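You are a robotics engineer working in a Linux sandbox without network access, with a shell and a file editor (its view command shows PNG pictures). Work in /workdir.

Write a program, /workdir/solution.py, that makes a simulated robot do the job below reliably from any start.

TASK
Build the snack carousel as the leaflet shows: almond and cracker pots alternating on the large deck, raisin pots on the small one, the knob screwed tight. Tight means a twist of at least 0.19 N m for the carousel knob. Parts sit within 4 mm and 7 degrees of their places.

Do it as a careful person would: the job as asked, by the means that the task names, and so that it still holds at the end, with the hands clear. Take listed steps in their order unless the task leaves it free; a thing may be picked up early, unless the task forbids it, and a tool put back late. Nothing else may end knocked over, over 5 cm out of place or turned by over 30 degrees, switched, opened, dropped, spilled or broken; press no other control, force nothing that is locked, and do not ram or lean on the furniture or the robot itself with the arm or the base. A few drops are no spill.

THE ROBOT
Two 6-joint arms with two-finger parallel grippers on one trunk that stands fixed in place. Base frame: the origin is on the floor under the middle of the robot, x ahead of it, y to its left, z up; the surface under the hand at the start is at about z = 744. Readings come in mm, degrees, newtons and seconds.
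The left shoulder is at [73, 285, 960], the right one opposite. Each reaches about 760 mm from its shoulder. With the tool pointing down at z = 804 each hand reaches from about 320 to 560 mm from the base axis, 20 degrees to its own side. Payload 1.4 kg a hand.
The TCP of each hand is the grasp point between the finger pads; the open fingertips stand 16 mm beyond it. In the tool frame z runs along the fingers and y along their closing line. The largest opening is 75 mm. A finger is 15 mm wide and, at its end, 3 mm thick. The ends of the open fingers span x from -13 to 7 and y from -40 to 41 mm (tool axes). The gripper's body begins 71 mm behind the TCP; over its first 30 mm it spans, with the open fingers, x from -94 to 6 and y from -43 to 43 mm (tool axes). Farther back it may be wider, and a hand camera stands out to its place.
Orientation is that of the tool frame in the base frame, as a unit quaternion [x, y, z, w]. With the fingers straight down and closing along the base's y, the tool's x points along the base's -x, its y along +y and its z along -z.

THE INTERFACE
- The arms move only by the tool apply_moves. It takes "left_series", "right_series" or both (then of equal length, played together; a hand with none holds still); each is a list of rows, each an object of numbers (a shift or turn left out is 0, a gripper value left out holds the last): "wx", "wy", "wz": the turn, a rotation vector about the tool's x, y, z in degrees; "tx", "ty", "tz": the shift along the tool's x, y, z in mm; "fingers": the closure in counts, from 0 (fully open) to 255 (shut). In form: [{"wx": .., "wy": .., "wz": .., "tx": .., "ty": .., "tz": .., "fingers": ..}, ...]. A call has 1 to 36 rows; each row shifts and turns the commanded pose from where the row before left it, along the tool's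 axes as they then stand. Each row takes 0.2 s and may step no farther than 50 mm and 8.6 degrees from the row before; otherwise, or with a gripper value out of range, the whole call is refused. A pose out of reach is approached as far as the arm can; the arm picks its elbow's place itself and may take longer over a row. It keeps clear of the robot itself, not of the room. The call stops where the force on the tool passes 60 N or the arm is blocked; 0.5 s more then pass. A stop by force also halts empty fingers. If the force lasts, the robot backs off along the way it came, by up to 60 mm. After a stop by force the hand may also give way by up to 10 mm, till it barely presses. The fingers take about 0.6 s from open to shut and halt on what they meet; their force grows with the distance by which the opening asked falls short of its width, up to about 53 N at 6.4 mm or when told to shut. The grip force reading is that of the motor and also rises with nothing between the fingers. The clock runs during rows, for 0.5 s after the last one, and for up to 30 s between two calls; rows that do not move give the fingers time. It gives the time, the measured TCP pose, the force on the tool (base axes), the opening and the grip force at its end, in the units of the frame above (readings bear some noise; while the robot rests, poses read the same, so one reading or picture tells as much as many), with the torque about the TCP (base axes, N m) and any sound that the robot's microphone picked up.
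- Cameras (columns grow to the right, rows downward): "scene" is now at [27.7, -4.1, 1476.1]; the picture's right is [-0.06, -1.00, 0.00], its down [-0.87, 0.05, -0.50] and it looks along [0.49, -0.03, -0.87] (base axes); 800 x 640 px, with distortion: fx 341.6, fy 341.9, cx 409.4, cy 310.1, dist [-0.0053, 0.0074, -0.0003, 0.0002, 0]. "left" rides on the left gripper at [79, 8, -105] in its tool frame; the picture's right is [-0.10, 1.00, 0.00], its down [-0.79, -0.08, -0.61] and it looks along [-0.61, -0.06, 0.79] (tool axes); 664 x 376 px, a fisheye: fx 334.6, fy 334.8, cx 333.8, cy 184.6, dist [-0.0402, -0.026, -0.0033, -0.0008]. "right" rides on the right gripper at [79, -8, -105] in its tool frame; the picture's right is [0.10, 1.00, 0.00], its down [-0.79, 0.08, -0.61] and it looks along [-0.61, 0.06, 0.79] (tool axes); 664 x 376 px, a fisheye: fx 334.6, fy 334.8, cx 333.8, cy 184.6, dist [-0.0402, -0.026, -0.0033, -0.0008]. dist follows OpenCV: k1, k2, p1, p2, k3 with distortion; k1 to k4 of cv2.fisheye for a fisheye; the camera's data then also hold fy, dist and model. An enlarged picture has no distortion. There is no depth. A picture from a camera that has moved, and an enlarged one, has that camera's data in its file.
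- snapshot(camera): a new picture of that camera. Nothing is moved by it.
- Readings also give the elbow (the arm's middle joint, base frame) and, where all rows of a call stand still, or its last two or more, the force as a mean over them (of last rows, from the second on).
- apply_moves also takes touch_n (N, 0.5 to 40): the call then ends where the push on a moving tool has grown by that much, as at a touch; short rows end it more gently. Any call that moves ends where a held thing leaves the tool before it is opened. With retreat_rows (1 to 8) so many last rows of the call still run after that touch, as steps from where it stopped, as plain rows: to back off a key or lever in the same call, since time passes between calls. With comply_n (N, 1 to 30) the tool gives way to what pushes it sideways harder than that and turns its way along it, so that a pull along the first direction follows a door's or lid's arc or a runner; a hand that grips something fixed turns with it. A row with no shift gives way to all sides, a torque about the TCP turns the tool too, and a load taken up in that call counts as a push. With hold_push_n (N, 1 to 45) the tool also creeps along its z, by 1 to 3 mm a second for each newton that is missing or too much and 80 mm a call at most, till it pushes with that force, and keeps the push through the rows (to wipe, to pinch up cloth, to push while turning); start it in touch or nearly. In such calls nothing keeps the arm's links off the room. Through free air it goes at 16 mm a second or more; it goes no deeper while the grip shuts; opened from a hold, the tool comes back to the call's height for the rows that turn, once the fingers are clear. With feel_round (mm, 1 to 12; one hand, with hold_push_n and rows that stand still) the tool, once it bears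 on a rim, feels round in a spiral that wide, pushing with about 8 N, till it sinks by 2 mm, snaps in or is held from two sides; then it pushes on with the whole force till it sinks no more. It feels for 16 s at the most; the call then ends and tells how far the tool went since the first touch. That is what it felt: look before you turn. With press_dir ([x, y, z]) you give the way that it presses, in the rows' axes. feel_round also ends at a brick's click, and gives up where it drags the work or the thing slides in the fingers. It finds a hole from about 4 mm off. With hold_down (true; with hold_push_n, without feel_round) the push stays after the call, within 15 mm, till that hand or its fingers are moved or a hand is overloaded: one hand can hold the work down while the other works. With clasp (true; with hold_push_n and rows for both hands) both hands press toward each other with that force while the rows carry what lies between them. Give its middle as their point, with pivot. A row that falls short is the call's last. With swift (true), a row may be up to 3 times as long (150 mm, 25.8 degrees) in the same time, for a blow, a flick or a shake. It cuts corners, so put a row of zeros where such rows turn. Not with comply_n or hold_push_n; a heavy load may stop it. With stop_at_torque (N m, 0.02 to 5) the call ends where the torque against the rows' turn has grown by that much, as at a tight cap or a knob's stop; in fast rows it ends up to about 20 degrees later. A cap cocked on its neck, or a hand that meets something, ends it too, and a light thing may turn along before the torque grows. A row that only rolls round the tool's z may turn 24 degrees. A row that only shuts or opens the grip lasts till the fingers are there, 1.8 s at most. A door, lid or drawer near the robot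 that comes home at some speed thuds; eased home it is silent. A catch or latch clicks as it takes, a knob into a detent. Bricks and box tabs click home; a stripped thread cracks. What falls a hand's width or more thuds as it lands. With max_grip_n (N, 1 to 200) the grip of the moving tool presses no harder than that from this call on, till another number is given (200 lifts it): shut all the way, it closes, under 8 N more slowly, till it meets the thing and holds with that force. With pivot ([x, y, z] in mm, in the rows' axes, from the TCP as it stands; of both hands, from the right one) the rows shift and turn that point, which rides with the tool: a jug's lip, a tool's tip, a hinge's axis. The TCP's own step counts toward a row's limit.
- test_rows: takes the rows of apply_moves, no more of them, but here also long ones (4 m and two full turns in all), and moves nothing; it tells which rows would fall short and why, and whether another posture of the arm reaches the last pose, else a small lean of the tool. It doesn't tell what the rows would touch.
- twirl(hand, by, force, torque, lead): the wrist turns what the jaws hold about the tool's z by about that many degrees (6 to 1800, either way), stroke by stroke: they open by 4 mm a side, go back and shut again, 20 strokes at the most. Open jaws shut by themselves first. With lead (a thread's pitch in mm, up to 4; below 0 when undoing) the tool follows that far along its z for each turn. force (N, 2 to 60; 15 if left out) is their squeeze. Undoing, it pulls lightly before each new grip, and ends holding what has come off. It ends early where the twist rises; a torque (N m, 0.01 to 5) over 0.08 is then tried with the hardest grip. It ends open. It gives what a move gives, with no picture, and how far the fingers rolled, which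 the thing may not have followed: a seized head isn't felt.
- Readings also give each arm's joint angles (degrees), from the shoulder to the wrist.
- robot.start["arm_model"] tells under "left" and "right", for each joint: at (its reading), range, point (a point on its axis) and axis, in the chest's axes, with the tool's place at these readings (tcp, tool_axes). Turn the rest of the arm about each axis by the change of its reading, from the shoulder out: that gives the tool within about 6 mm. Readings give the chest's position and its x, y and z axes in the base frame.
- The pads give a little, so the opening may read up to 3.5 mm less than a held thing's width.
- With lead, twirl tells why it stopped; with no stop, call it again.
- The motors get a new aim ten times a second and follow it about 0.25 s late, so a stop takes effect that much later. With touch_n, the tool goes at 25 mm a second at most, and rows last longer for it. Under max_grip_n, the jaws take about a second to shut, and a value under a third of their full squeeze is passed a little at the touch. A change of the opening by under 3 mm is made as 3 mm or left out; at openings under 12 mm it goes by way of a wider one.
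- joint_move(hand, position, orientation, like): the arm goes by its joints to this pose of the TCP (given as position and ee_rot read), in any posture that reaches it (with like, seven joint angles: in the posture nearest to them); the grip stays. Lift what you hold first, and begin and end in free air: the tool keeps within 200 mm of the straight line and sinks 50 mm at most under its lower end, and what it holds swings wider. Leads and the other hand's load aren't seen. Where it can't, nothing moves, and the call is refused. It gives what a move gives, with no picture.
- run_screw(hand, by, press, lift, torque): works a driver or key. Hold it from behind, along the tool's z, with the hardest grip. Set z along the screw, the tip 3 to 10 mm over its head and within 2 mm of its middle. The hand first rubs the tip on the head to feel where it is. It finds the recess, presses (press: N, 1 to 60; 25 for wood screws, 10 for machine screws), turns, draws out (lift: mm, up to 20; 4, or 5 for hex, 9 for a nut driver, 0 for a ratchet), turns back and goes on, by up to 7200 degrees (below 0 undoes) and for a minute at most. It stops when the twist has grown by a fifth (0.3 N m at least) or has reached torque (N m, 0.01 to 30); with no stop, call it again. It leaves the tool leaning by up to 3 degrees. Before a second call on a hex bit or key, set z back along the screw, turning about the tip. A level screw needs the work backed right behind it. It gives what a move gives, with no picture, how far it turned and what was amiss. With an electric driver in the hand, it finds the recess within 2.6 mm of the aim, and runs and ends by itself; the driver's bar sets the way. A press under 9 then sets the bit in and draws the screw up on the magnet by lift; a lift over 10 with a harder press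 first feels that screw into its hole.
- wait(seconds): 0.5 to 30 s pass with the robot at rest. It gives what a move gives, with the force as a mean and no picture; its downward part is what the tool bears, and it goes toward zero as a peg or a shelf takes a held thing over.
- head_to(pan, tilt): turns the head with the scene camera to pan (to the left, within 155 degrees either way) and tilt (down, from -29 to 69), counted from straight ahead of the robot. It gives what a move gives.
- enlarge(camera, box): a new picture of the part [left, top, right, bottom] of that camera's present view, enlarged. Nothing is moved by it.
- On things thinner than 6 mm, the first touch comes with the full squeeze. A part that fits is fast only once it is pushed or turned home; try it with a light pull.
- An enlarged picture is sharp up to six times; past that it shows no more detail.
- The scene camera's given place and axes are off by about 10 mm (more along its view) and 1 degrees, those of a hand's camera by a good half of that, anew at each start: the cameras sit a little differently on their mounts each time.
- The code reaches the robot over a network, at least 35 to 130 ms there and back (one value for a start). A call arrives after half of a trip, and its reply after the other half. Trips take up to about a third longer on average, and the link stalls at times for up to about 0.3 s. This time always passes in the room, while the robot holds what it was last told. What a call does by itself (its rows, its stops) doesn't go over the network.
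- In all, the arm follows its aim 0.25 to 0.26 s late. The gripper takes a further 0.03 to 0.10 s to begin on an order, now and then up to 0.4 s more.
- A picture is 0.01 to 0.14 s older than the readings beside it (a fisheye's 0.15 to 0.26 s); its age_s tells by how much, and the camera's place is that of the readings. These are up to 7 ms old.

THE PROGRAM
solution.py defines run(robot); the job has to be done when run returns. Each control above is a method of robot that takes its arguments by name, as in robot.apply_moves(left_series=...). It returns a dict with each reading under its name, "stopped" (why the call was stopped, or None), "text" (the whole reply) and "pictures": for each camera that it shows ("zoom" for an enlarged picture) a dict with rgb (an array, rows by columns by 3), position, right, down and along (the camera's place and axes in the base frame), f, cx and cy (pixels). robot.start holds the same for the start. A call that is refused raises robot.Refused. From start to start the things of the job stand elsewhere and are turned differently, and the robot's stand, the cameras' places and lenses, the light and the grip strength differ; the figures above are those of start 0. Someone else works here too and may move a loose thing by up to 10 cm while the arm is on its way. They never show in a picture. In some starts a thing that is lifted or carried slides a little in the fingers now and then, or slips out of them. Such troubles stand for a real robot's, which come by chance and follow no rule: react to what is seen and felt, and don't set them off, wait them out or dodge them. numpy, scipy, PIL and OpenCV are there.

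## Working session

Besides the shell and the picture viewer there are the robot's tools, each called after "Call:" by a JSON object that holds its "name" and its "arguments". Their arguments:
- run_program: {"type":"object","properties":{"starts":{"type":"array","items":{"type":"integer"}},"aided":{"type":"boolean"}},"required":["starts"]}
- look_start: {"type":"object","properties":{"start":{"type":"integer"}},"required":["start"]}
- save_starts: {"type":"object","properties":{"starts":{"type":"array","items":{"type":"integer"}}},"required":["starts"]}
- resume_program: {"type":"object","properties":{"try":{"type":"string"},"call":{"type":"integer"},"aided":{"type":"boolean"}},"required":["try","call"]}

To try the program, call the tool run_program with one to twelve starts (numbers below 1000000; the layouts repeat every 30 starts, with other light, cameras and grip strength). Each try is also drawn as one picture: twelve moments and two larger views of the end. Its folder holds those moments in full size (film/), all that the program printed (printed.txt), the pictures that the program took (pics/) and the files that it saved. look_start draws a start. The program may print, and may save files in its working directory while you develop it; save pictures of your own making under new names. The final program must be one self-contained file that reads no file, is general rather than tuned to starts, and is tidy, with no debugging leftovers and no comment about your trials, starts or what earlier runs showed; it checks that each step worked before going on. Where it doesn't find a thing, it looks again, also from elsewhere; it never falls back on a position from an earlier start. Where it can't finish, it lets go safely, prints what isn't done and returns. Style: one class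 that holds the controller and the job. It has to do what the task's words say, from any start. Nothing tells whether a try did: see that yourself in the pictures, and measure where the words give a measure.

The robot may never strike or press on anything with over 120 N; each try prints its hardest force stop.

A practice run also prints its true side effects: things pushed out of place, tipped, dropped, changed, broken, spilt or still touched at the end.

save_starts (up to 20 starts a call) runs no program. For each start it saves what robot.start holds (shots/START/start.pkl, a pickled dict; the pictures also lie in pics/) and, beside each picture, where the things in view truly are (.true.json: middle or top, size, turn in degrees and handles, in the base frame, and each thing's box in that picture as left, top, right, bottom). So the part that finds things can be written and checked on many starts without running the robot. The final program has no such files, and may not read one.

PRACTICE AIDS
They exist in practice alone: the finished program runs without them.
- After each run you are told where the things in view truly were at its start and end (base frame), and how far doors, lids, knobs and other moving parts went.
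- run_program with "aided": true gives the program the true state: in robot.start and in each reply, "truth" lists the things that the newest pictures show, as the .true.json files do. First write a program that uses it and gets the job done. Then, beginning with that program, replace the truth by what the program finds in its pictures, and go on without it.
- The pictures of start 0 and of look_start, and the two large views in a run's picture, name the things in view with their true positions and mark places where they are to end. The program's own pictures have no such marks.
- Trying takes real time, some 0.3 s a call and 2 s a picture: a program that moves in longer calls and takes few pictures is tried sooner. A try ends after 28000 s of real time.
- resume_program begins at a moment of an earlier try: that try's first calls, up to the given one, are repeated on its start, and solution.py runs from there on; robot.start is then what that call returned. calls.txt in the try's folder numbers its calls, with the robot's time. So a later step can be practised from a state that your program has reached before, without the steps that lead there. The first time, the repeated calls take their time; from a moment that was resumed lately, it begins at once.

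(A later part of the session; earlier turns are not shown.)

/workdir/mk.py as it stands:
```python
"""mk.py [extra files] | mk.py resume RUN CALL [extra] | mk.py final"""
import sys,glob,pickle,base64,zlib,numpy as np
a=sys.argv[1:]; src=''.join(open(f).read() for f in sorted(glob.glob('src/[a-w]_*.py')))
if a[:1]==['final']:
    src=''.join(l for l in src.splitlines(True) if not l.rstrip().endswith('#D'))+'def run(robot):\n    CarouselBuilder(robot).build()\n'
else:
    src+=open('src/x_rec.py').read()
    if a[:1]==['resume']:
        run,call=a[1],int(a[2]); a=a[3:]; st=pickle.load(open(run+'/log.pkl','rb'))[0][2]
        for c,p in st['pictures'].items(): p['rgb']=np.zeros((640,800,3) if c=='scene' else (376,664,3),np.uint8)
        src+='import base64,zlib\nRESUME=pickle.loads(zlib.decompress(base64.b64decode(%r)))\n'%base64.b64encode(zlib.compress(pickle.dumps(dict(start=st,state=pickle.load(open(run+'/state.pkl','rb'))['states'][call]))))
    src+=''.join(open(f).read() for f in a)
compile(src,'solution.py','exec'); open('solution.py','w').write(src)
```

```bash
cd /workdir && sed -n 360,720p src/w_job.py
```

```text
        arm.held = None
        self.steer(arm, [arm.tool] * 4, touching=True)
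        self.set_fingers(arm, arm.width + 11)
        self.glide(arm, self.staging(arm, arm.tool, direction, 30))

    def set_down(self, arm, stop):
        tool, _ = self.hover(arm, stop, stop, 0)
        self.glide(arm, shifted(tool, -UP), 4, touching=True)
        self.scene.loose.append(stop)
        self.scene.enter(stop, 3)
        self.let_go(arm, way_out(tool))
        self.look(arm, stop)
        if stop not in self.scene.loose:
            raise Trouble(f"the {stop.kind} did not stay where it was set down")

    def put_away(self, arm):
        """Sets the held part down wherever that is easiest, or else where it came from."""
        stops, room = [*self.scene.stops(arm.held.kind), arm.source], self.room()
        costs = [placing(arm, room, stop, 0)[0] + stop.tilt / 20 + 20 * (stop is arm.source) for stop in stops]
        if not np.isfinite(costs).any():
            raise Trouble(f"there is no place to set the {arm.held.kind} down")
        self.set_down(arm, stops[np.argmin(costs)])

    def move_aside(self, parts):
        """Sets one of these parts down at a free spot: the first one that can be taken."""
        for part in parts:
            stops = self.scene.stops(part.kind)
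            if way := stops and Planner(self.arms, Room(self.scene.parts, self.scene.furniture), stops).best([part]):
                self.take(*way[:3])
                return self.set_down(way[0], way[3])
        raise Trouble("what is in the way cannot be moved")

    def fetch(self, seat, entry):
        """Gets a part into a hand so that it can go to this seat. Gives the arm."""
        scene = self.scene

        def plan(parts, without=()):
            room = Room([part for part in scene.parts if part not in without], scene.furniture)
            return Planner(self.arms, room, scene.stops(seat.kind), seat, entry).best(parts)

        if self.holder and self.holder.held.kind == seat.kind:
            return self.holder
        if self.holder:
            self.put_away(self.holder)
        while seat.kind == "large deck" and scene.in_the_sweep():
            self.move_aside(scene.in_the_sweep())
        for _ in range(7):
            parts = [part for part in scene.loose if part.kind == seat.kind]
            parts = [part for part in parts if part in scene.in_the_sweep()] or parts
            if not parts:
                raise Trouble(f"no {seat.kind} is in sight")
            if way := plan(parts):
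                arm, part, grip, target = way
                self.take(arm, part, grip)
                if target is seat:
                    return arm
                self.set_down(arm, target)
                continue
            others = [other for other in scene.loose if other not in parts and other.kind not in DECKS]
            others = sorted(others, key=lambda other: min(other.distance(part.middle) for part in parts))[:4]
            if not plan(parts, others):
                break
            self.move_aside(sorted(others, key=lambda other: not plan(parts, [other])))
        raise Trouble(f"no grip on the {seat.kind} suits its seat")

    def peck(self, arm, rim, offset, touching=False):
        """Lowers the held part toward a rim and past it. Gives where it has got to, counted from the rim."""
        above = shifted(rim, offset + 4 * UP)
        self.glide(arm, above, 4, touching=touching)
        if not touching:
            self.settle(arm, above, 1.0)
        self.glide(arm, shifted(rim, offset - 9 * UP), 3, touching=True)
        print('   peck', offset[:2], (arm.tool - rim)[:3] @ arm.held.pose[:, 3])  #D
        return (arm.tool - rim)[:3] @ arm.held.pose[:, 3]

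    def insert(self, arm, rim, enough, pecks, touching=False):
        """Lowers the held part at least so far past a rim, and tries beside it when it lands on the rim.
        Gives the tool's pose at the rim's height where it went in, or None."""
        outward = unit((rim[:3, 3] - arm.kinematics.base) * [1, 1, 0])
        for offset in pecks @ [outward, np.cross(UP, outward)]:
            miss = self.peck(arm, rim, offset, touching)
            if miss[2] < -enough:
                return shifted(rim, miss * [1, 1, 0])
        return None

    def feel_in(self, arm):
        self.steer(arm, [arm.tool], touching=True)
        try:
            self.play(arm, [arm.command] * 3, hold_push_n=5, feel_round=2.5, press_dir=(-arm.tool[2, :3]).tolist())
        finally:
            self.anchor(arm, arm.reading)

    def slide_down(self, arm, shoulder, height):
        """Takes the held part from the stud over the post's shoulder, and on until the tool is at this height."""
        if self.insert(arm, shoulder, 3.5, PECKS, touching=True) is None:
            with contextlib.suppress(Trouble):
                self.feel_in(arm)
            print('   felt', (arm.tool - shoulder)[:3, 3])  #D
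            if arm.tool[2, 3] > shoulder[2, 3] - 4:
                raise Trouble(f"the {arm.held.kind} did not go over the post")
        end, way = frame(shoulder[:3, :3], [*arm.tool[:2, 3], height]), arm.tool[2, 3] - height
        for rest in np.linspace(way, 0, 2 + int(abs(way) / 25))[1:]:
            self.glide(arm, shifted(end, rest * UP), 7, touching=True)
            print('   slide', (arm.tool - shifted(end, rest * UP))[:3, 3], arm.force)  #D
            if arm.tool[2, 3] > height + rest + 15:
                break

    # ---- the steps

    def thread(self, kind):
        """Puts a part on the post."""
        scene, foot = self.scene, self.scene.foot
        seat = scene.next_seat(kind)
        entry, stud = foot.top[2] - seat.pose[2, 3], foot.height - foot.drums[1, 3]
        arm = self.fetch(seat, entry)
        tool, short = self.hover(arm, foot, scene.next_seat(kind), entry)
        rim = self.insert(arm, shifted(tool, entry * UP), 3.5, 2 * PECKS)
        scene.estimate.loosen_together(scene.carousel, 0.5, 0)
        if rim is None:
            raise Trouble(f"the {kind} did not go over the stud")
        self.slide_down(arm, shifted(rim, -stud * UP), tool[2, 3] + short)
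        part = scene.next_seat(kind)
        part.pose[:3, :3] = spin(UP, bearing_of(arm.carried.pose[:3, 0]))
        on_foot = inverse(foot.pose) @ part.pose
        scene.stack.append(part)
        scene.estimate.enter(part, [0.3, 0.3, 0.4, 0.2, 0.2, 6 * (kind in DECKS)])
        scene.estimate.loosen_together(scene.carousel, 0.7, 0)
        self.let_go(arm, UP)
        self.confirm(arm, part, lambda: part.at(foot.pose @ on_foot))

    def ring_angles(self, deck):
        """For each of a deck's rings, how far round it is from the handiest place."""
        handy = bearing_of(self.right.kinematics.base - deck.middle)
        return wrapped(bearing_of(deck.drums[2:, :3] @ deck.pose[:3, :3].T) - handy)

    def turn_deck(self, arm, deck, degrees):
        """Turns a deck by the held pot that stands in one of its rings, as far as the arm can."""
        scene, start = self.scene, arm.tool
        riders, pot, shares = scene.riders(deck), arm.carried.middle, np.linspace(-0.3, 1, 9)
        paths, costs = [np.tile(start, (len(shares), 1, 1))], np.zeros(len(shares))
        for angle in np.linspace(0, degrees, 2 + int(abs(degrees) / 5))[1:]:
            motion = turn_about(deck.middle, spin(UP, angle))
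            tools = motion @ turn_about(pot, spin(UP, (shares - 1) * angle)) @ start
            room = Room([part.at(motion @ part.pose) if part in riders else part for part in scene.parts], scene.furniture)
            strains = np.maximum(costs, strain(arm, room, hand_balls(arm, arm.width + 10), tools, shifted(tools, 30 * UP)))
            if strains.min() > 6:
                break
            paths, costs = [*paths, tools], strains
        if len(paths) > 1:
            self.steer(arm, paced(np.array(paths)[:, costs.argmin()], 6, 6), touching=True, press=1)
            turned = bearing_of(arm.carried.middle - deck.middle) - bearing_of(pot - deck.middle)
            scene.turn(deck, turned)
            print('   turn %.0f of %.0f share %.1f' % (wrapped(turned), degrees, shares[costs.argmin()]), (arm.tool - paths[-1][costs.argmin()])[:3, 3])  #D

    def place_pot(self):
        """Puts a pot into the handiest free ring of the top deck, and turns the deck on for the next one."""
        scene, deck = self.scene, self.scene.stack[-1]
        ring = min(scene.free_rings(deck), key=lambda ring: abs(self.ring_angles(deck)[ring]))
        entry = deck.drums[2, 3] - deck.drums[2, 2]
        arm = self.fetch(scene.ring_seat(deck, ring), entry)
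        scene.estimate.loosen_together(scene.riders(deck), 0, 2)
        tool, _ = self.hover(arm, deck, scene.ring_seat(deck, ring), entry)
        if self.insert(arm, shifted(tool, entry * UP), 0.6 * entry, 2 * PECKS[:5]) is None:
            raise Trouble("the pot did not go into its ring")
        angles, others = self.ring_angles(deck), [other for other in scene.free_rings(deck) if other != ring]
        if others:
            self.turn_deck(arm, deck, -min(angles[others], key=abs) * 0.8)
        elif deck.kind == "small deck":
            self.turn_deck(arm, deck, wrapped(self.ring_angles(scene.stack[2])[1] - angles[0], 120))
        pot = scene.ring_seat(deck, ring)
        scene.pots.append(pot)
        scene.estimate.enter(pot, [1, 1, 1, 2, 2, 0])
        scene.estimate.loosen_together(scene.carousel, 0.5, 0)
        scene.estimate.loosen_together(scene.riders(deck), 0, 4)
        self.let_go(arm, UP)
        self.confirm(arm, pot, lambda: scene.ring_seat(deck, ring))
        if not others:
            self.park()
            self.look_again()

    def turned(self, tool, degrees):
        """The tool's pose turned clockwise about the post."""
        return turn_about(self.scene.foot.top, spin(-UP, degrees)) @ tool

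    def twist(self, arm, tool, degrees, pace, **options):
        self.steer(arm, paced(self.turned(tool, np.linspace(0, degrees, 2 + int(abs(degrees) / 2))), 10, pace), **options)

    def start_knob(self):
        """Sets the knob on the stud and gives it a first turn."""
        scene, foot = self.scene, self.scene.foot
        arm = self.fetch(scene.next_seat("knob"), LEAD_IN)
        rim = shifted(self.hover(arm, foot, scene.next_seat("knob"), LEAD_IN)[0], LEAD_IN * UP)
        beside_the_hole = self.peck(arm, rim, 5.5 * rim[:3, 1])
        if self.insert(arm, rim, 0.5 * LEAD_IN - beside_the_hole[2], 1.5 * PECKS) is None:
            raise Trouble("the knob did not go onto the stud")
        knob, start = arm.carried, arm.tool
        grip, degrees = longest_stroke(arm, self.room(), knob, inverse(arm.held.pose)[None])
        back = wrapped(turn_of((knob.pose @ grip @ inverse(start))[:3, :3])[2])
        print('   first', back, degrees)  #D
        if degrees > 0:
            self.twist(arm, shifted(start, -3 * UP), -back, 6, touching=True)
            self.twist(arm, shifted(knob.pose @ grip, -6 * UP), degrees, 6, touching=True)
        print('   sank', arm.carried.top - knob.top, arm.torque, arm.force)  #D
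        knob.pose = frame(pos=[*foot.top[:2], arm.carried.pose[2, 3]])
        scene.stack.append(knob)
        scene.estimate.enter(knob, [0.5, 0.5, 1.5, 2, 2, 0])
        scene.estimate.loosen_together(scene.carousel, 3, 0)
        self.let_go(arm, UP)

    def find_knob(self, arm):
        """Measures anew where the knob is on the post; turning it may shift the whole carousel."""
        scene, knob, view = self.scene, self.scene.stack[-1], self.hand_view(arm)
        for shift in 0.7, 8:
            scene.estimate.loosen(knob, [0, 0, shift / 2, 0.2, 0.2, 0])
            scene.estimate.loosen_together(scene.carousel, shift, 0)
            before = knob.top  #D
            if scene.estimate.observe(view, scene.stack[-3:], scene.parts, search=True):
                print('   knob', view.n, '%.2f' % support([Edges.of(view, knob, 3, scene.parts)]), knob.top - before, 'gap %.1f' % scene.knob_gap)  #D
                return
        scene.drop(knob)
        raise Trouble("the knob is not on the post")

    def wrench(self, arm, tool, most, press):
        """Turns the gripped knob on, little by little, by so many degrees at most.
        Gives how far, and the twist that the knob has held against."""
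        self.steer(arm, [tool] * (1 + press // 3), touching=True, press=press)
        twists = [0, 0]
        for degrees in range(2, most + 1, 2):
            self.steer(arm, [self.turned(tool, degrees)], touching=True, press=press)
            twists.append(arm.torque[2])
            twist = np.convolve(twists, [0.5, 0.5]).max() - TWIST_DOUBT
            if twist > 1.6 * TIGHT:
                break
        print('      wrench', press, np.array(twists[2:]) * 100, difference(arm.tool, self.turned(tool, degrees)))  #D
        return degrees, twist

    def stroke(self, arm, tool, degrees, presses):
        """Grips the knob, turns it until it resists, and lets go. Gives how far it turned, and whether it is tight."""
        knob, twist = self.scene.stack[-1], 0
        self.set_fingers(arm, 0, 5, max_grip_n=200)
        if not arm.spans(knob):
            raise Trouble("the fingers missed the knob")
        self.steer(arm, [tool] * 3, touching=True, press=HOLD_DOWN[0])
        try:
            self.twist(arm, tool, degrees, 4 if self.scene.knob_gap < 5 else 7, touching=True, press=HOLD_DOWN[0], stop_at_torque=0.2)
        except Trouble:
            done = -turn_of((arm.tool @ inverse(tool))[:3, :3])[2]
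            more, twist = self.wrench(arm, self.turned(tool, done), int(np.clip(degrees + 3 - done, 2, 16)), next(presses))
            degrees = done + more
        print('   stroke gap %.1f turned %.0f' % (self.scene.knob_gap, degrees), difference(arm.tool, self.turned(tool, degrees)), (arm.torque * 100), arm.force, arm.width)  #D
        self.steer(arm, [self.turned(tool, degrees)] * int(1 - arm.load / 0.3), touching=True)
        self.set_fingers(arm, opening_for(knob, 9))
        knob.pose = shifted(knob.pose, -degrees / 360 * PITCH * UP)
        return degrees, twist > TIGHT

    def tighten_knob(self):
        scene, knob = self.scene, self.scene.stack[-1]
        room = Room([part for part in scene.parts if part is not knob], scene.furniture)
        grips = np.array([grip_on(knob, lean, *HOLDS["knob"][0][:2]) for lean in range(-70, 31, 5)])
        knob.pose = frame(pos=knob.pose[:3, 3])
        arm, (grip, degrees) = max(((arm, longest_stroke(arm, room, knob, grips)) for arm in self.arms), key=lambda way: way[1][1])
        if degrees <= 0:
            raise Trouble("no hand can turn the knob where it is")
        print('   strokes', arm.side, degrees, angle_between(grip[:3, 2], -UP))  #D

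        def tool(turned):
            return frame(spin(UP, -turned), knob.pose[:3, 3]) @ grip

        self.park(but=arm)
        self.come_to(arm, tool(degrees), way_out(tool(degrees)), 25, opening_for(knob, 9))
        self.find_knob(arm)
        self.glide(arm, tool(degrees), 6)
        turned, tight, presses = degrees, False, itertools.cycle(HOLD_DOWN)
        for count in range(int(3600 / degrees)):
            if count % 3 == 0:
                self.find_knob(arm)
            self.twist(arm, tool(turned), -turned, 7.3)
            if count % 3 != 2:
                self.find_knob(arm)
            self.settle(arm, tool(0), 1.0, 1)
            turned, tight = self.stroke(arm, tool(0), degrees, presses)
            if tight:
                break
        self.find_knob(arm)
        self.glide(arm, self.staging(arm, arm.tool, way_out(arm.tool), 25))
        if not tight or scene.knob_gap > 6:
            raise Trouble("the knob jams above its seat" if tight else "the knob does not get tight")

    # ---- the whole job

    def next_step(self):
        """Adds the next part to the carousel. Tells whether the carousel is finished with that."""
        kind = self.scene.next_kind
        if kind == "pot":
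            self.place_pot()
        elif kind == "knob":
            self.start_knob()
        elif kind:
            self.thread(kind)
        else:
            self.tighten_knob()
        return not kind

    def withdraw(self, keep_hold=False):
        """After a mishap: sets down what is held, unless it is to be kept, and gets the empty hands clear."""
        for arm in self.arms:
            if arm.held and not arm.spans(arm.held):
                self.scene.last_seen[arm.held.kind] = arm.tool[:3, 3]
                arm.held, arm.load = None, 0
            if norm(arm.joints - PARKED) > 12:
                if not arm.held:
                    self.set_fingers(arm, arm.width + 11)
                with attempting("lifting the hand"):
                    self.glide(arm, self.staging(arm, arm.tool, UP, 20))
        self.park(but=self.holder)
        if self.holder and not keep_hold:
            self.put_away(self.holder)
            self.park()

    def report(self, finished):
        """Prints what is not done."""
        scene = self.scene
        undone = [f"put on the {kind}" for kind in ORDER[len(scene.carousel) - 1 if scene else 0:]]
        if finished:
            self.park()
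            undone = [f"check the {part.kind}, which is not seen at its place" for part in scene.lost([self.head_view()], scene.pots, 0.5)]
        else:
            undone.append("screw the knob tight")
        print("Not done: " + ", ".join(undone) if undone else "The carousel is built and its knob is tight.")

    def build(self):
        for pan, tilt in (0, 57), (4, 52), (-4, 61):
            with attempting("finding the parts"):
                self.survey(pan, tilt)
                break
        finished, failures = False, 0
        while self.scene and not finished and failures < 8:
            print('STEP', self.scene.next_kind, failures, 'call', len(self.robot.log) - 1, 't', self.robot.t); self.robot.keep(self)  #D
            failures += 1
            with attempting(self.scene.next_kind or "tightening"):
                if failures > 1 or self.scene.missing():
                    self.withdraw(keep_hold=failures % 2 == 0)
                    if not self.holder:
                        self.look_again()
                finished, failures = self.next_step(), 0
        for _ in range(0 if finished or not self.scene else 3):
            with attempting("letting go"):
                self.withdraw()
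        with attempting("the last look"):
            self.report(finished)
```

```bash
cd /workdir && python3 mk.py final && wc solution.py && grep -n "print(\|open(\|#D" solution.py; python3 -m pyflakes solution.py 2>/dev/null; head -40 solution.py; tail -8 solution.py
```

```text
  2452  15282 127672 solution.py
1781:        print(f"Trouble ({step}): {trouble}")
2428:        print("Not done: " + ", ".join(undone) if undone else "The carousel is built and its knob is tight.")
import contextlib
import copy
import itertools
from functools import cached_property, lru_cache

import cv2
import numpy as np
from scipy import ndimage, optimize
from scipy.spatial.distance import cdist
from scipy.spatial.transform import Rotation

UP = np.array([0.0, 0.0, 1.0])
TABLE = 740.0  # The world frame is laid so that the table top has this height; arms and cameras are fitted to it.


class Trouble(Exception):
    """A step did not work."""


# ---------------------------------------------------------------- geometry


def unit(v):
    v = np.asarray(v, float)
    return v / np.maximum(np.linalg.norm(v, axis=-1, keepdims=True), 1e-12)


def norm(v):
    return np.linalg.norm(v, axis=-1)


def frame(rot=np.eye(3), pos=np.zeros(3)):
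    """4x4 poses from rotation matrices and positions."""
    pose = np.zeros(np.broadcast_shapes(np.shape(rot)[:-2], np.shape(pos)[:-1]) + (4, 4))
    pose[..., :3, :3], pose[..., :3, 3], pose[..., 3, 3] = rot, pos, 1
    return pose


def inverse(pose):
    return frame(pose[:3, :3].T, -pose[:3, :3].T @ pose[:3, 3])
            with attempting("letting go"):
                self.withdraw()
        with attempting("the last look"):
            self.report(finished)


def run(robot):
    CarouselBuilder(robot).build()
```

Call:
{"name": "run_program", "arguments": {"starts": [173,146,136,150,170,171,169,156]}}

```text
start 173: the program ran to its end; ended at 1960 s after 1000 calls; force stops 0; side effects: none; picture: runs/030_start173/film.png
truly, at the start (base frame, mm): thrust bearing middle [363.0, 19.0, 744.0], turned -86.0 degrees; large deck middle [447.0, 297.0, 766.0], turned -67.0 degrees; almond pot middle [546.0, -97.0, 776.0], turned 3.0 degrees; cracker pot middle [605.0, -245.0, 772.0], turned 76.0 degrees; almond pot middle [557.0, -328.0, 776.0], turned 123.0 degrees; cracker pot middle [341.0, -217.0, 761.0], turned 98.0 degrees; almond pot middle [479.0, -178.0, 776.0], turned -117.0 degrees; cracker pot middle [475.0, -101.0, 776.0], turned -157.0 degrees; long spacer middle [523.0, -44.0, 757.0], turned -167.0 degrees; small deck middle [430.0, 539.0, 764.0], turned 62.0 degrees; raisin pot middle [417.0, -385.0, 769.0], turned -98.0 degrees; raisin pot middle [466.0, -43.0, 760.0], turned -179.0 degrees; raisin pot middle [470.0, -317.0, 769.0], turned -151.0 degrees; short spacer middle [370.0, -55.0, 746.0], turned 175.0 degrees; brass collar middle [442.0, -441.0, 751.0], turned 127.0 degrees; carousel knob middle [525.0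, -498.0, 757.0], turned 99.0 degrees
truly, at the end (base frame, mm): large deck middle [488.0, 69.0, 790.0], turned -68.0 degrees; almond pot middle [435.0, 111.0, 809.0], turned -98.0 degrees; cracker pot middle [497.0, 137.0, 809.0], turned 19.0 degrees; cracker pot middle [544.0, 27.0, 809.0], turned 47.0 degrees; almond pot middle [479.0, 1.0, 809.0], turned 47.0 degrees; cracker pot middle [425.0, 43.0, 809.0], turned 2.0 degrees; small deck middle [489.0, 69.0, 865.0], turned -68.0 degrees; raisin pot middle [529.0, 38.0, 879.0], turned 103.0 degrees; raisin pot middle [444.0, 50.0, 879.0], turned 78.0 degrees; raisin pot middle [495.0, 117.0, 879.0], turned -81.0 degrees; short spacer middle [488.0, 69.0, 891.0], turned -25.0 degrees; brass collar middle [488.0, 69.0, 904.0], turned -53.0 degrees; carousel knob middle [488.0, 69.0, 930.0], turned -24.0 degrees
Trouble (pot): something is not where it was
The carousel is built and its knob is tight.

start 146: the program ran to its end; ended at 1587 s after 848 calls; force stops 0; side effects: none; picture: runs/030_start146/film.png
truly, at the start (base frame, mm): thrust bearing middle [401.0, -93.0, 748.0], turned -167.0 degrees; large deck middle [463.0, 182.0, 770.0], turned 108.0 degrees; almond pot middle [596.0, -172.0, 781.0], turned -51.0 degrees; cracker pot middle [599.0, -270.0, 781.0], turned 45.0 degrees; almond pot middle [411.0, -399.0, 777.0], turned 17.0 degrees; cracker pot middle [607.0, -350.0, 781.0], turned 85.0 degrees; almond pot middle [526.0, -277.0, 781.0], turned -115.0 degrees; cracker pot middle [519.0, -198.0, 781.0], turned -155.0 degrees; long spacer middle [586.0, -408.0, 771.0], turned 111.0 degrees; small deck middle [405.0, 416.0, 768.0], turned 111.0 degrees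; raisin pot middle [554.0, -604.0, 762.0], turned 9.0 degrees; raisin pot middle [437.0, -237.0, 774.0], turned -77.0 degrees; raisin pot middle [612.0, -499.0, 774.0], turned -16.0 degrees; short spacer middle [524.0, -140.0, 751.0], turned -92.0 degrees; brass collar middle [499.0, -423.0, 756.0], turned -161.0 degrees; carousel knob middle [505.0, -488.0, 771.0], turned 152.0 degrees
truly, at the end (base frame, mm): large deck middle [519.0, -32.0, 796.0], turned -176.0 degrees; almond pot middle [458.0, -71.0, 815.0], turned -13.0 degrees; cracker pot middle [456.0, 0.0, 815.0], turned -171.0 degrees; cracker pot middle [523.0, -103.0, 815.0], turned 166.0 degrees; almond pot middle [515.0, 39.0, 815.0], turned -15.0 degrees; small deck middle [520.0, -32.0, 873.0], turned -6.0 degrees; raisin pot middle [516.0, -82.0, 888.0], turned 121.0 degrees; raisin pot middle [478.0, -3.0, 888.0], turned -74.0 degrees; raisin pot middle [565.0, -11.0, 888.0], turned 168.0 degrees; short spacer middle [519.0, -33.0, 900.0], turned 147.0 degrees; brass collar middle [520.0, -33.0, 914.0], turned -79.0 degrees; carousel knob middle [520.0, -33.0, 941.0], turned 145.0 degrees
Trouble (pot): something is not where it was
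The carousel is built and its knob is tight.

start 136: the program ran to its end; ended at 1738 s after 815 calls; force stops 0; side effects: none; picture: runs/030_start136/film.png
truly, at the start (base frame, mm): thrust bearing middle [368.0, -195.0, 757.0], turned 179.0 degrees; large deck middle [422.0, 248.0, 769.0], turned -82.0 degrees; almond pot middle [595.0, -115.0, 779.0], turned 112.0 degrees; cracker pot middle [568.0, -199.0, 781.0], turned -88.0 degrees; almond pot middle [559.0, -401.0, 781.0], turned -124.0 degrees; cracker pot middle [544.0, -295.0, 781.0], turned 84.0 degrees; almond pot middle [466.0, -222.0, 781.0], turned -116.0 degrees; cracker pot middle [460.0, -143.0, 781.0], turned -156.0 degrees; long spacer middle [452.0, -85.0, 762.0], turned -130.0 degrees; small deck middle [399.0, 479.0, 767.0], turned -65.0 degrees; raisin pot middle [554.0, -489.0, 774.0], turned -130.0 degrees; raisin pot middle [472.0, -300.0, 774.0], turned -76.0 degrees; raisin pot middle [360.0, -471.0, 769.0], turned 35.0 degrees; short spacer middle [366.0, -137.0, 760.0], turned -28.0 degrees; brass collar middle [499.0, -473.0, 755.0], turned 100.0 degrees; carousel knob middle [475.0, -398.0, 771.0], turned 96.0 degrees
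truly, at the end (base frame, mm): large deck middle [464.0, 27.0, 795.0], turned -146.0 degrees; almond pot middle [503.0, -30.0, 814.0], turned 134.0 degrees; cracker pot middle [432.0, -36.0, 814.0], turned -53.0 degrees; almond pot middle [497.0, 90.0, 814.0], turned -56.0 degrees; cracker pot middle [534.0, 31.0, 814.0], turned 79.0 degrees; almond pot middle [394.0, 23.0, 814.0], turned 177.0 degrees; cracker pot middle [426.0, 86.0, 814.0], turned -76.0 degrees; small deck middle [464.0, 26.0, 872.0], turned -149.0 degrees; raisin pot middle [442.0, -18.0, 886.0], turned -63.0 degrees; raisin pot middle [438.0, 67.0, 886.0], turned -86.0 degrees; raisin pot middle [514.0, 27.0, 886.0], turned -111.0 degrees; short spacer middle [464.0, 26.0, 898.0], turned 38.0 degrees; brass collar middle [464.0, 26.0, 912.0], turned -135.0 degrees; carousel knob middle [464.0, 26.0, 939.0], turned 74.0 degrees
The carousel is built and its knob is tight.

start 150: the program ran to its end; ended at 1586 s after 733 calls; force stops 0; side effects: none; picture: runs/030_start150/film.png
truly, at the start (base frame, mm): thrust bearing middle [370.0, -185.0, 758.0], turned -45.0 degrees; large deck middle [369.0, 238.0, 771.0], turned 172.0 degrees; almond pot middle [549.0, -137.0, 781.0], turned -126.0 degrees; cracker pot middle [531.0, -228.0, 781.0], turned 44.0 degrees; almond pot middle [390.0, -403.0, 781.0], turned 57.0 degrees; cracker pot middle [586.0, -303.0, 777.0], turned 163.0 degrees; almond pot middle [462.0, -233.0, 781.0], turned -116.0 degrees; cracker pot middle [426.0, -100.0, 777.0], turned -88.0 degrees; long spacer middle [394.0, -238.0, 772.0], turned -86.0 degrees; small deck middle [516.0, 486.0, 769.0], turned -49.0 degrees; raisin pot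 middle [553.0, -380.0, 775.0], turned 156.0 degrees; raisin pot middle [462.0, -313.0, 775.0], turned 91.0 degrees; raisin pot middle [466.0, -454.0, 775.0], turned -56.0 degrees; short spacer middle [347.0, -49.0, 753.0], turned 43.0 degrees; brass collar middle [393.0, -464.0, 757.0], turned 157.0 degrees; carousel knob middle [553.0, -473.0, 772.0], turned 112.0 degrees
truly, at the end (base frame, mm): large deck middle [462.0, 15.0, 795.0], turned 93.0 degrees; almond pot middle [492.0, 73.0, 813.0], turned 63.0 degrees; almond pot middle [498.0, -40.0, 813.0], turned -180.0 degrees; cracker pot middle [431.0, -43.0, 813.0], turned -108.0 degrees; almond pot middle [396.0, 12.0, 813.0], turned -13.0 degrees; cracker pot middle [426.0, 70.0, 813.0], turned 159.0 degrees; small deck middle [461.0, 15.0, 867.0], turned -148.0 degrees; raisin pot middle [439.0, -28.0, 880.0], turned 56.0 degrees; raisin pot middle [508.0, 16.0, 880.0], turned 165.0 degrees; raisin pot middle [436.0, 56.0, 880.0], turned 74.0 degrees; short spacer middle [461.0, 16.0, 892.0], turned -29.0 degrees; brass collar middle [461.0, 15.0, 905.0], turned -74.0 degrees; carousel knob middle [461.0, 15.0, 930.0], turned -28.0 degrees
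The carousel is built and its knob is tight.

start 170: the program ran to its end; ended at 1953 s after 962 calls; force stops 0; side effects: none; picture: runs/030_start170/film.png
truly, at the start (base frame, mm): thrust bearing middle [449.0, -75.0, 750.0], turned -89.0 degrees; large deck middle [486.0, 336.0, 764.0], turned -75.0 degrees; almond pot middle [667.0, -92.0, 774.0], turned 10.0 degrees; cracker pot middle [697.0, -164.0, 760.0], turned -89.0 degrees; almond pot middle [534.0, -361.0, 776.0], turned 25.0 degrees; cracker pot middle [437.0, -200.0, 776.0], turned 149.0 degrees; almond pot middle [528.0, -157.0, 776.0], turned -119.0 degrees; cracker pot middle [528.0, -20.0, 775.0], turned 94.0 degrees; long spacer middle [607.0, -36.0, 766.0], turned -53.0 degrees; small deck middle [452.0, 566.0, 762.0], turned -81.0 degrees; raisin pot middle [499.0, -436.0, 769.0], turned -7.0 degrees; raisin pot middle [519.0, -259.0, 769.0], turned 46.0 degrees; raisin pot middle [442.0, -369.0, 769.0], turned -63.0 degrees; short spacer middle [436.0, -10.0, 747.0], turned -8.0 degrees; brass collar middle [601.0, -369.0, 749.0], turned -35.0 degrees; carousel knob middle [629.0, -448.0, 766.0], turned -100.0 degrees
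truly, at the end (base frame, mm): large deck middle [537.0, 82.0, 792.0], turned 44.0 degrees; almond pot middle [517.0, 10.0, 812.0], turned 9.0 degrees; cracker pot middle [589.0, 28.0, 812.0], turned -20.0 degrees; almond pot middle [485.0, 136.0, 812.0], turned 20.0 degrees; cracker pot middle [464.0, 64.0, 812.0], turned -44.0 degrees; cracker pot middle [557.0, 155.0, 812.0], turned -70.0 degrees; small deck middle [538.0, 81.0, 874.0], turned 168.0 degrees; raisin pot middle [578.0, 43.0, 889.0], turned 17.0 degrees; raisin pot middle [488.0, 63.0, 889.0], turned 15.0 degrees; raisin pot middle [551.0, 133.0, 889.0], turned -107.0 degrees; short spacer middle [539.0, 81.0, 902.0], turned 42.0 degrees; brass collar middle [538.0, 81.0, 917.0], turned -26.0 degrees; carousel knob middle [538.0, 81.0, 946.0], turned -120.0 degrees
Trouble (bearing): something is not where it was
Trouble (pot): the raisin pot does not sit at its place
The carousel is built and its knob is tight.

start 171: the program ran to its end; ended at 1401 s after 675 calls; force stops 1, the hardest at 60 N; side effects: carousel collar is still touched; carousel knob is still touched; picture: runs/030_start171/film.png
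truly, at the start (base frame, mm): thrust bearing middle [346.0, -172.0, 762.0], turned -108.0 degrees; large deck middle [438.0, 205.0, 775.0], turned -20.0 degrees; almond pot middle [554.0, -206.0, 784.0], turned -179.0 degrees; cracker pot middle [513.0, -136.0, 777.0], turned -87.0 degrees; almond pot middle [290.0, -290.0, 781.0], turned -109.0 degrees; cracker pot middle [542.0, -334.0, 781.0], turned 116.0 degrees; almond pot middle [454.0, -297.0, 785.0], turned -158.0 degrees; cracker pot middle [421.0, -183.0, 785.0], turned 167.0 degrees; long spacer middle [539.0, -256.0, 767.0], turned -122.0 degrees; small deck middle [525.0, 452.0, 773.0], turned -86.0 degrees; raisin pot middle [441.0, -519.0, 779.0], turned -36.0 degrees; raisin pot middle [401.0, -394.0, 779.0], turned -17.0 degrees; raisin pot middle [369.0, -509.0, 779.0], turned -28.0 degrees; short spacer middle [391.0, -324.0, 765.0], turned 179.0 degrees; brass collar middle [324.0, -441.0, 761.0], turned 84.0 degrees; carousel knob middle [487.0, -432.0, 776.0], turned 174.0 degrees
truly, at the end (base frame, mm): large deck middle [376.0, -104.0, 799.0], turned -101.0 degrees; almond pot middle [399.0, -169.0, 817.0], turned -118.0 degrees; cracker pot middle [355.0, -40.0, 817.0], turned -8.0 degrees; almond pot middle [420.0, -53.0, 817.0], turned 142.0 degrees; cracker pot middle [332.0, -156.0, 817.0], turned -168.0 degrees; almond pot middle [310.0, -91.0, 817.0], turned 147.0 degrees; cracker pot middle [443.0, -117.0, 817.0], turned -52.0 degrees; small deck middle [375.0, -104.0, 873.0], turned 71.0 degrees; raisin pot middle [339.0, -135.0, 886.0], turned 117.0 degrees; raisin pot middle [368.0, -56.0, 886.0], turned -15.0 degrees; raisin pot middle [422.0, -119.0, 887.0], turned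 107.0 degrees; short spacer middle [375.0, -103.0, 898.0], turned -158.0 degrees; brass collar middle [375.0, -103.0, 912.0], turned -21.0 degrees; carousel knob middle [375.0, -104.0, 944.0], turned 4.0 degrees; marble foot middle [375.0, -104.0, 838.0], turned -60.0 degrees; snack carousel leaflet middle [698.0, -77.0, 880.0], turned -95.0 degrees
Trouble (knob): row 13 (row 13: joint 6 at its end (1 is at the shoulder); short by 1.0 mm and 8.0 degrees)
Trouble (knob): the carousel is not where it was
Trouble (knob): stopped in row 10 (right hand): the arm was blocked; the commanded pose is now the measured one
Trouble (knob): the carousel is not where it was
Trouble (knob): stopped in row 12 (right hand): the arm was blocked (hand on something outside); the commanded pose is now the measured one
Trouble (knob): the knob cannot be set there as it is held
Trouble (knob): stopped in row 10 (right hand): the arm was blocked (hand on something outside); the commanded pose is now the measured one
Trouble (knob): the knob cannot be set there as it is held
Trouble (letting go): stopped in row 7 (right hand): the force on the tool passed its limit at 60 N (the readings are from after the stop); the commanded pose is now the measured one
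Trouble (letting go): stopped in row 10 (right hand): the arm was blocked (hand on something outside); the commanded pose is now the measured one
Trouble (letting go): stopped in row 20 (right hand): the arm was blocked (hand on something outside); the commanded pose is now the measured one
Not done: put on the knob, screw the knob tight

start 169: the program ran to its end; ended at 1615 s after 786 calls; force stops 0; side effects: none; picture: runs/030_start169/film.png
truly, at the start (base frame, mm): thrust bearing middle [387.0, -204.0, 751.0], turned -80.0 degrees; large deck middle [352.0, 250.0, 765.0], turned -93.0 degrees; almond pot middle [497.0, -280.0, 777.0], turned -10.0 degrees; cracker pot middle [579.0, -255.0, 777.0], turned 20.0 degrees; almond pot middle [581.0, -425.0, 777.0], turned 130.0 degrees; cracker pot middle [591.0, -323.0, 777.0], turned 36.0 degrees; almond pot middle [388.0, -385.0, 777.0], turned -60.0 degrees; cracker pot middle [463.0, -191.0, 777.0], turned -150.0 degrees; long spacer middle [401.0, -287.0, 766.0], turned -80.0 degrees; small deck middle [421.0, 462.0, 763.0], turned -30.0 degrees; raisin pot middle [622.0, -514.0, 769.0], turned -107.0 degrees; raisin pot middle [491.0, -356.0, 769.0], turned -70.0 degrees; raisin pot middle [455.0, -491.0, 769.0], turned -171.0 degrees; short spacer middle [515.0, -151.0, 754.0], turned 135.0 degrees; brass collar middle [475.0, -427.0, 750.0], turned 31.0 degrees; carousel knob middle [554.0, -491.0, 766.0], turned 56.0 degrees
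truly, at the end (base frame, mm): large deck middle [459.0, -25.0, 792.0], turned -147.0 degrees; almond pot middle [419.0, 37.0, 812.0], turned -112.0 degrees; cracker pot middle [493.0, 40.0, 812.0], turned -146.0 degrees; almond pot middle [424.0, -91.0, 812.0], turned -154.0 degrees; cracker pot middle [499.0, -88.0, 812.0], turned -14.0 degrees; almond pot middle [533.0, -23.0, 812.0], turned 109.0 degrees; cracker pot middle [385.0, -28.0, 812.0], turned 144.0 degrees; small deck middle [459.0, -25.0, 873.0], turned 26.0 degrees; raisin pot middle [406.0, -22.0, 888.0], turned -55.0 degrees; raisin pot middle [490.0, 19.0, 888.0], turned -135.0 degrees; raisin pot middle [483.0, -72.0, 888.0], turned -53.0 degrees; short spacer middle [458.0, -25.0, 901.0], turned -135.0 degrees; brass collar middle [458.0, -25.0, 916.0], turned 136.0 degrees; carousel knob middle [458.0, -25.0, 944.0], turned 146.0 degrees
Trouble (pot): something is not where it was
The carousel is built and its knob is tight.

start 156: the program ran to its end; ended at 1513 s after 779 calls; force stops 0; side effects: none; picture: runs/030_start156/film.png
truly, at the start (base frame, mm): thrust bearing middle [464.0, -193.0, 762.0], turned 136.0 degrees; large deck middle [457.0, 289.0, 775.0], turned -70.0 degrees; almond pot middle [564.0, -130.0, 785.0], turned -2.0 degrees; cracker pot middle [378.0, -212.0, 782.0], turned -6.0 degrees; almond pot middle [509.0, -435.0, 785.0], turned -19.0 degrees; cracker pot middle [613.0, -272.0, 781.0], turned 13.0 degrees; almond pot middle [612.0, -198.0, 781.0], turned -101.0 degrees; cracker pot middle [500.0, -55.0, 779.0], turned -9.0 degrees; long spacer middle [613.0, -70.0, 767.0], turned -15.0 degrees; small deck middle [465.0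, 530.0, 774.0], turned -128.0 degrees; raisin pot middle [583.0, -458.0, 778.0], turned -9.0 degrees; raisin pot middle [491.0, -276.0, 778.0], turned -82.0 degrees; raisin pot middle [489.0, -351.0, 778.0], turned -42.0 degrees; short spacer middle [385.0, -72.0, 759.0], turned 33.0 degrees; brass collar middle [608.0, -361.0, 752.0], turned -83.0 degrees; carousel knob middle [412.0, -436.0, 775.0], turned 20.0 degrees
truly, at the end (base frame, mm): large deck middle [517.0, 45.0, 798.0], turned 179.0 degrees; almond pot middle [575.0, 77.0, 816.0], turned -126.0 degrees; cracker pot middle [518.0, 111.0, 816.0], turned 104.0 degrees; almond pot middle [459.0, 80.0, 816.0], turned 140.0 degrees; cracker pot middle [458.0, 14.0, 816.0], turned 69.0 degrees; almond pot middle [514.0, -22.0, 816.0], turned 170.0 degrees; cracker pot middle [574.0, 10.0, 816.0], turned -66.0 degrees; small deck middle [517.0, 44.0, 871.0], turned -70.0 degrees; raisin pot middle [473.0, 27.0, 884.0], turned 61.0 degrees; raisin pot middle [525.0, 91.0, 884.0], turned 81.0 degrees; raisin pot middle [553.0, 14.0, 884.0], turned 70.0 degrees; short spacer middle [517.0, 45.0, 895.0], turned -15.0 degrees; brass collar middle [518.0, 44.0, 908.0], turned -5.0 degrees; carousel knob middle [518.0, 45.0, 934.0], turned 154.0 degrees
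Trouble (pot): stopped in row 8 (right hand): the held thing left the tool; the commanded pose is now the measured one
The carousel is built and its knob is tight.
```

```bash
cd /workdir; ls runs/030_start171 runs/030_start171/film; ls runs/030_start171/pics | tail -40; cat runs/030_start171/printed.txt; tail -75 runs/030_start171/calls.txt | cut -c1-260
```

```text
runs/030_start171:
calls.txt
film
film.png
pics
printed.txt
solution.py

runs/030_start171/film:
00_0s.png
01_43s.png
02_69s.png
03_147s.png
04_241s.png
05_316s.png
06_467s.png
07_582s.png
08_803s.png
09_1103s.png
10_1227s.png
11_1401s.png
614_right.json
614_right.png
618_right.json
618_right.png
626_zoom.json
626_zoom.png
629_zoom.json
629_zoom.png
632_zoom.json
632_zoom.png
649_zoom.json
649_zoom.png
652_zoom.json
652_zoom.png
655_zoom.json
655_zoom.png
662_zoom.json
662_zoom.png
665_zoom.json
665_zoom.png
668_zoom.json
668_zoom.png
677_zoom.json
677_zoom.png
681_zoom.json
681_zoom.png
684_zoom.json
684_zoom.png
690_zoom.json
690_zoom.png
693_zoom.json
693_zoom.png
696_zoom.json
696_zoom.png
709_zoom.json
709_zoom.png
712_zoom.json
712_zoom.png
716_zoom.json
716_zoom.png
Trouble (knob): row 13 (row 13: joint 6 at its end (1 is at the shoulder); short by 1.0 mm and 8.0 degrees)
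Trouble (knob): the carousel is not where it was
Trouble (knob): stopped in row 10 (right hand): the arm was blocked; the commanded pose is now the measured one
Trouble (knob): the carousel is not where it was
Trouble (knob): stopped in row 12 (right hand): the arm was blocked (hand on something outside); the commanded pose is now the measured one
Trouble (knob): the knob cannot be set there as it is held
Trouble (knob): stopped in row 10 (right hand): the arm was blocked (hand on something outside); the commanded pose is now the measured one
Trouble (knob): the knob cannot be set there as it is held
Trouble (letting go): stopped in row 7 (right hand): the force on the tool passed its limit at 60 N (the readings are from after the stop); the commanded pose is now the measured one
Trouble (letting go): stopped in row 10 (right hand): the arm was blocked (hand on something outside); the commanded pose is now the measured one
Trouble (letting go): stopped in row 20 (right hand): the arm was blocked (hand on something outside); the commanded pose is now the measured one
Not done: put on the knob, screw the knob tight
600 1217.8 s apply_moves
601 1218.8 s wait
602 1218.9 s enlarge
603 1222.5 s apply_moves
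604 1223.6 s wait
605 1223.6 s enlarge
606 1227.1 s apply_moves
607 1230.3 s apply_moves
608 1234.7 s apply_moves
609 1239.4 s apply_moves
610 1240.4 s wait
611 1240.5 s enlarge
612 1258.8 s apply_moves
613 1259.9 s wait
614 1259.9 s enlarge
615 1265.1 s apply_moves
616 1266.2 s wait
617 1266.2 s enlarge
618 1270.7 s apply_moves
619 1280.5 s apply_moves
620 1283.0 s apply_moves
621 1283.8 s joint_move
622 1285.2 s apply_moves
623 1288.0 s apply_moves
624 1289.4 s apply_moves
625 1290.4 s wait
626 1290.5 s enlarge
627 1295.0 s apply_moves
628 1296.1 s wait
629 1296.2 s enlarge
630 1299.6 s apply_moves
631 1300.7 s wait
632 1300.7 s enlarge
633 1303.8 s apply_moves
634 1306.8 s apply_moves
635 1311.4 s apply_moves
636 1315.8 s apply_moves
637 1316.9 s wait
638 1316.9 s enlarge
639 1320.8 s apply_moves
640 1321.8 s wait
641 1321.9 s enlarge
642 1326.1 s apply_moves
643 1327.2 s wait
644 1327.2 s enlarge
645 1331.7 s apply_moves
646 1337.1 s apply_moves
647 1337.9 s joint_move
648 1339.2 s apply_moves
649 1340.7 s apply_moves
650 1344.0 s apply_moves
651 1344.8 s joint_move
652 1346.2 s apply_moves
653 1347.6 s apply_moves
654 1350.8 s apply_moves
655 1355.2 s apply_moves
656 1356.3 s wait
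657 1356.4 s enlarge
658 1361.2 s apply_moves
659 1362.2 s wait
660 1362.2 s enlarge
661 1367.3 s apply_moves
662 1368.4 s wait
663 1368.4 s enlarge
664 1372.9 s apply_moves
665 1382.7 s apply_moves
666 1384.7 s apply_moves
667 1385.4 s joint_move
668 1386.8 s apply_moves
669 1390.4 s apply_moves
670 1391.2 s joint_move
671 1392.6 s apply_moves
672 1395.6 s apply_moves
673 1400.4 s apply_moves
674 1401.2 s joint_move
```

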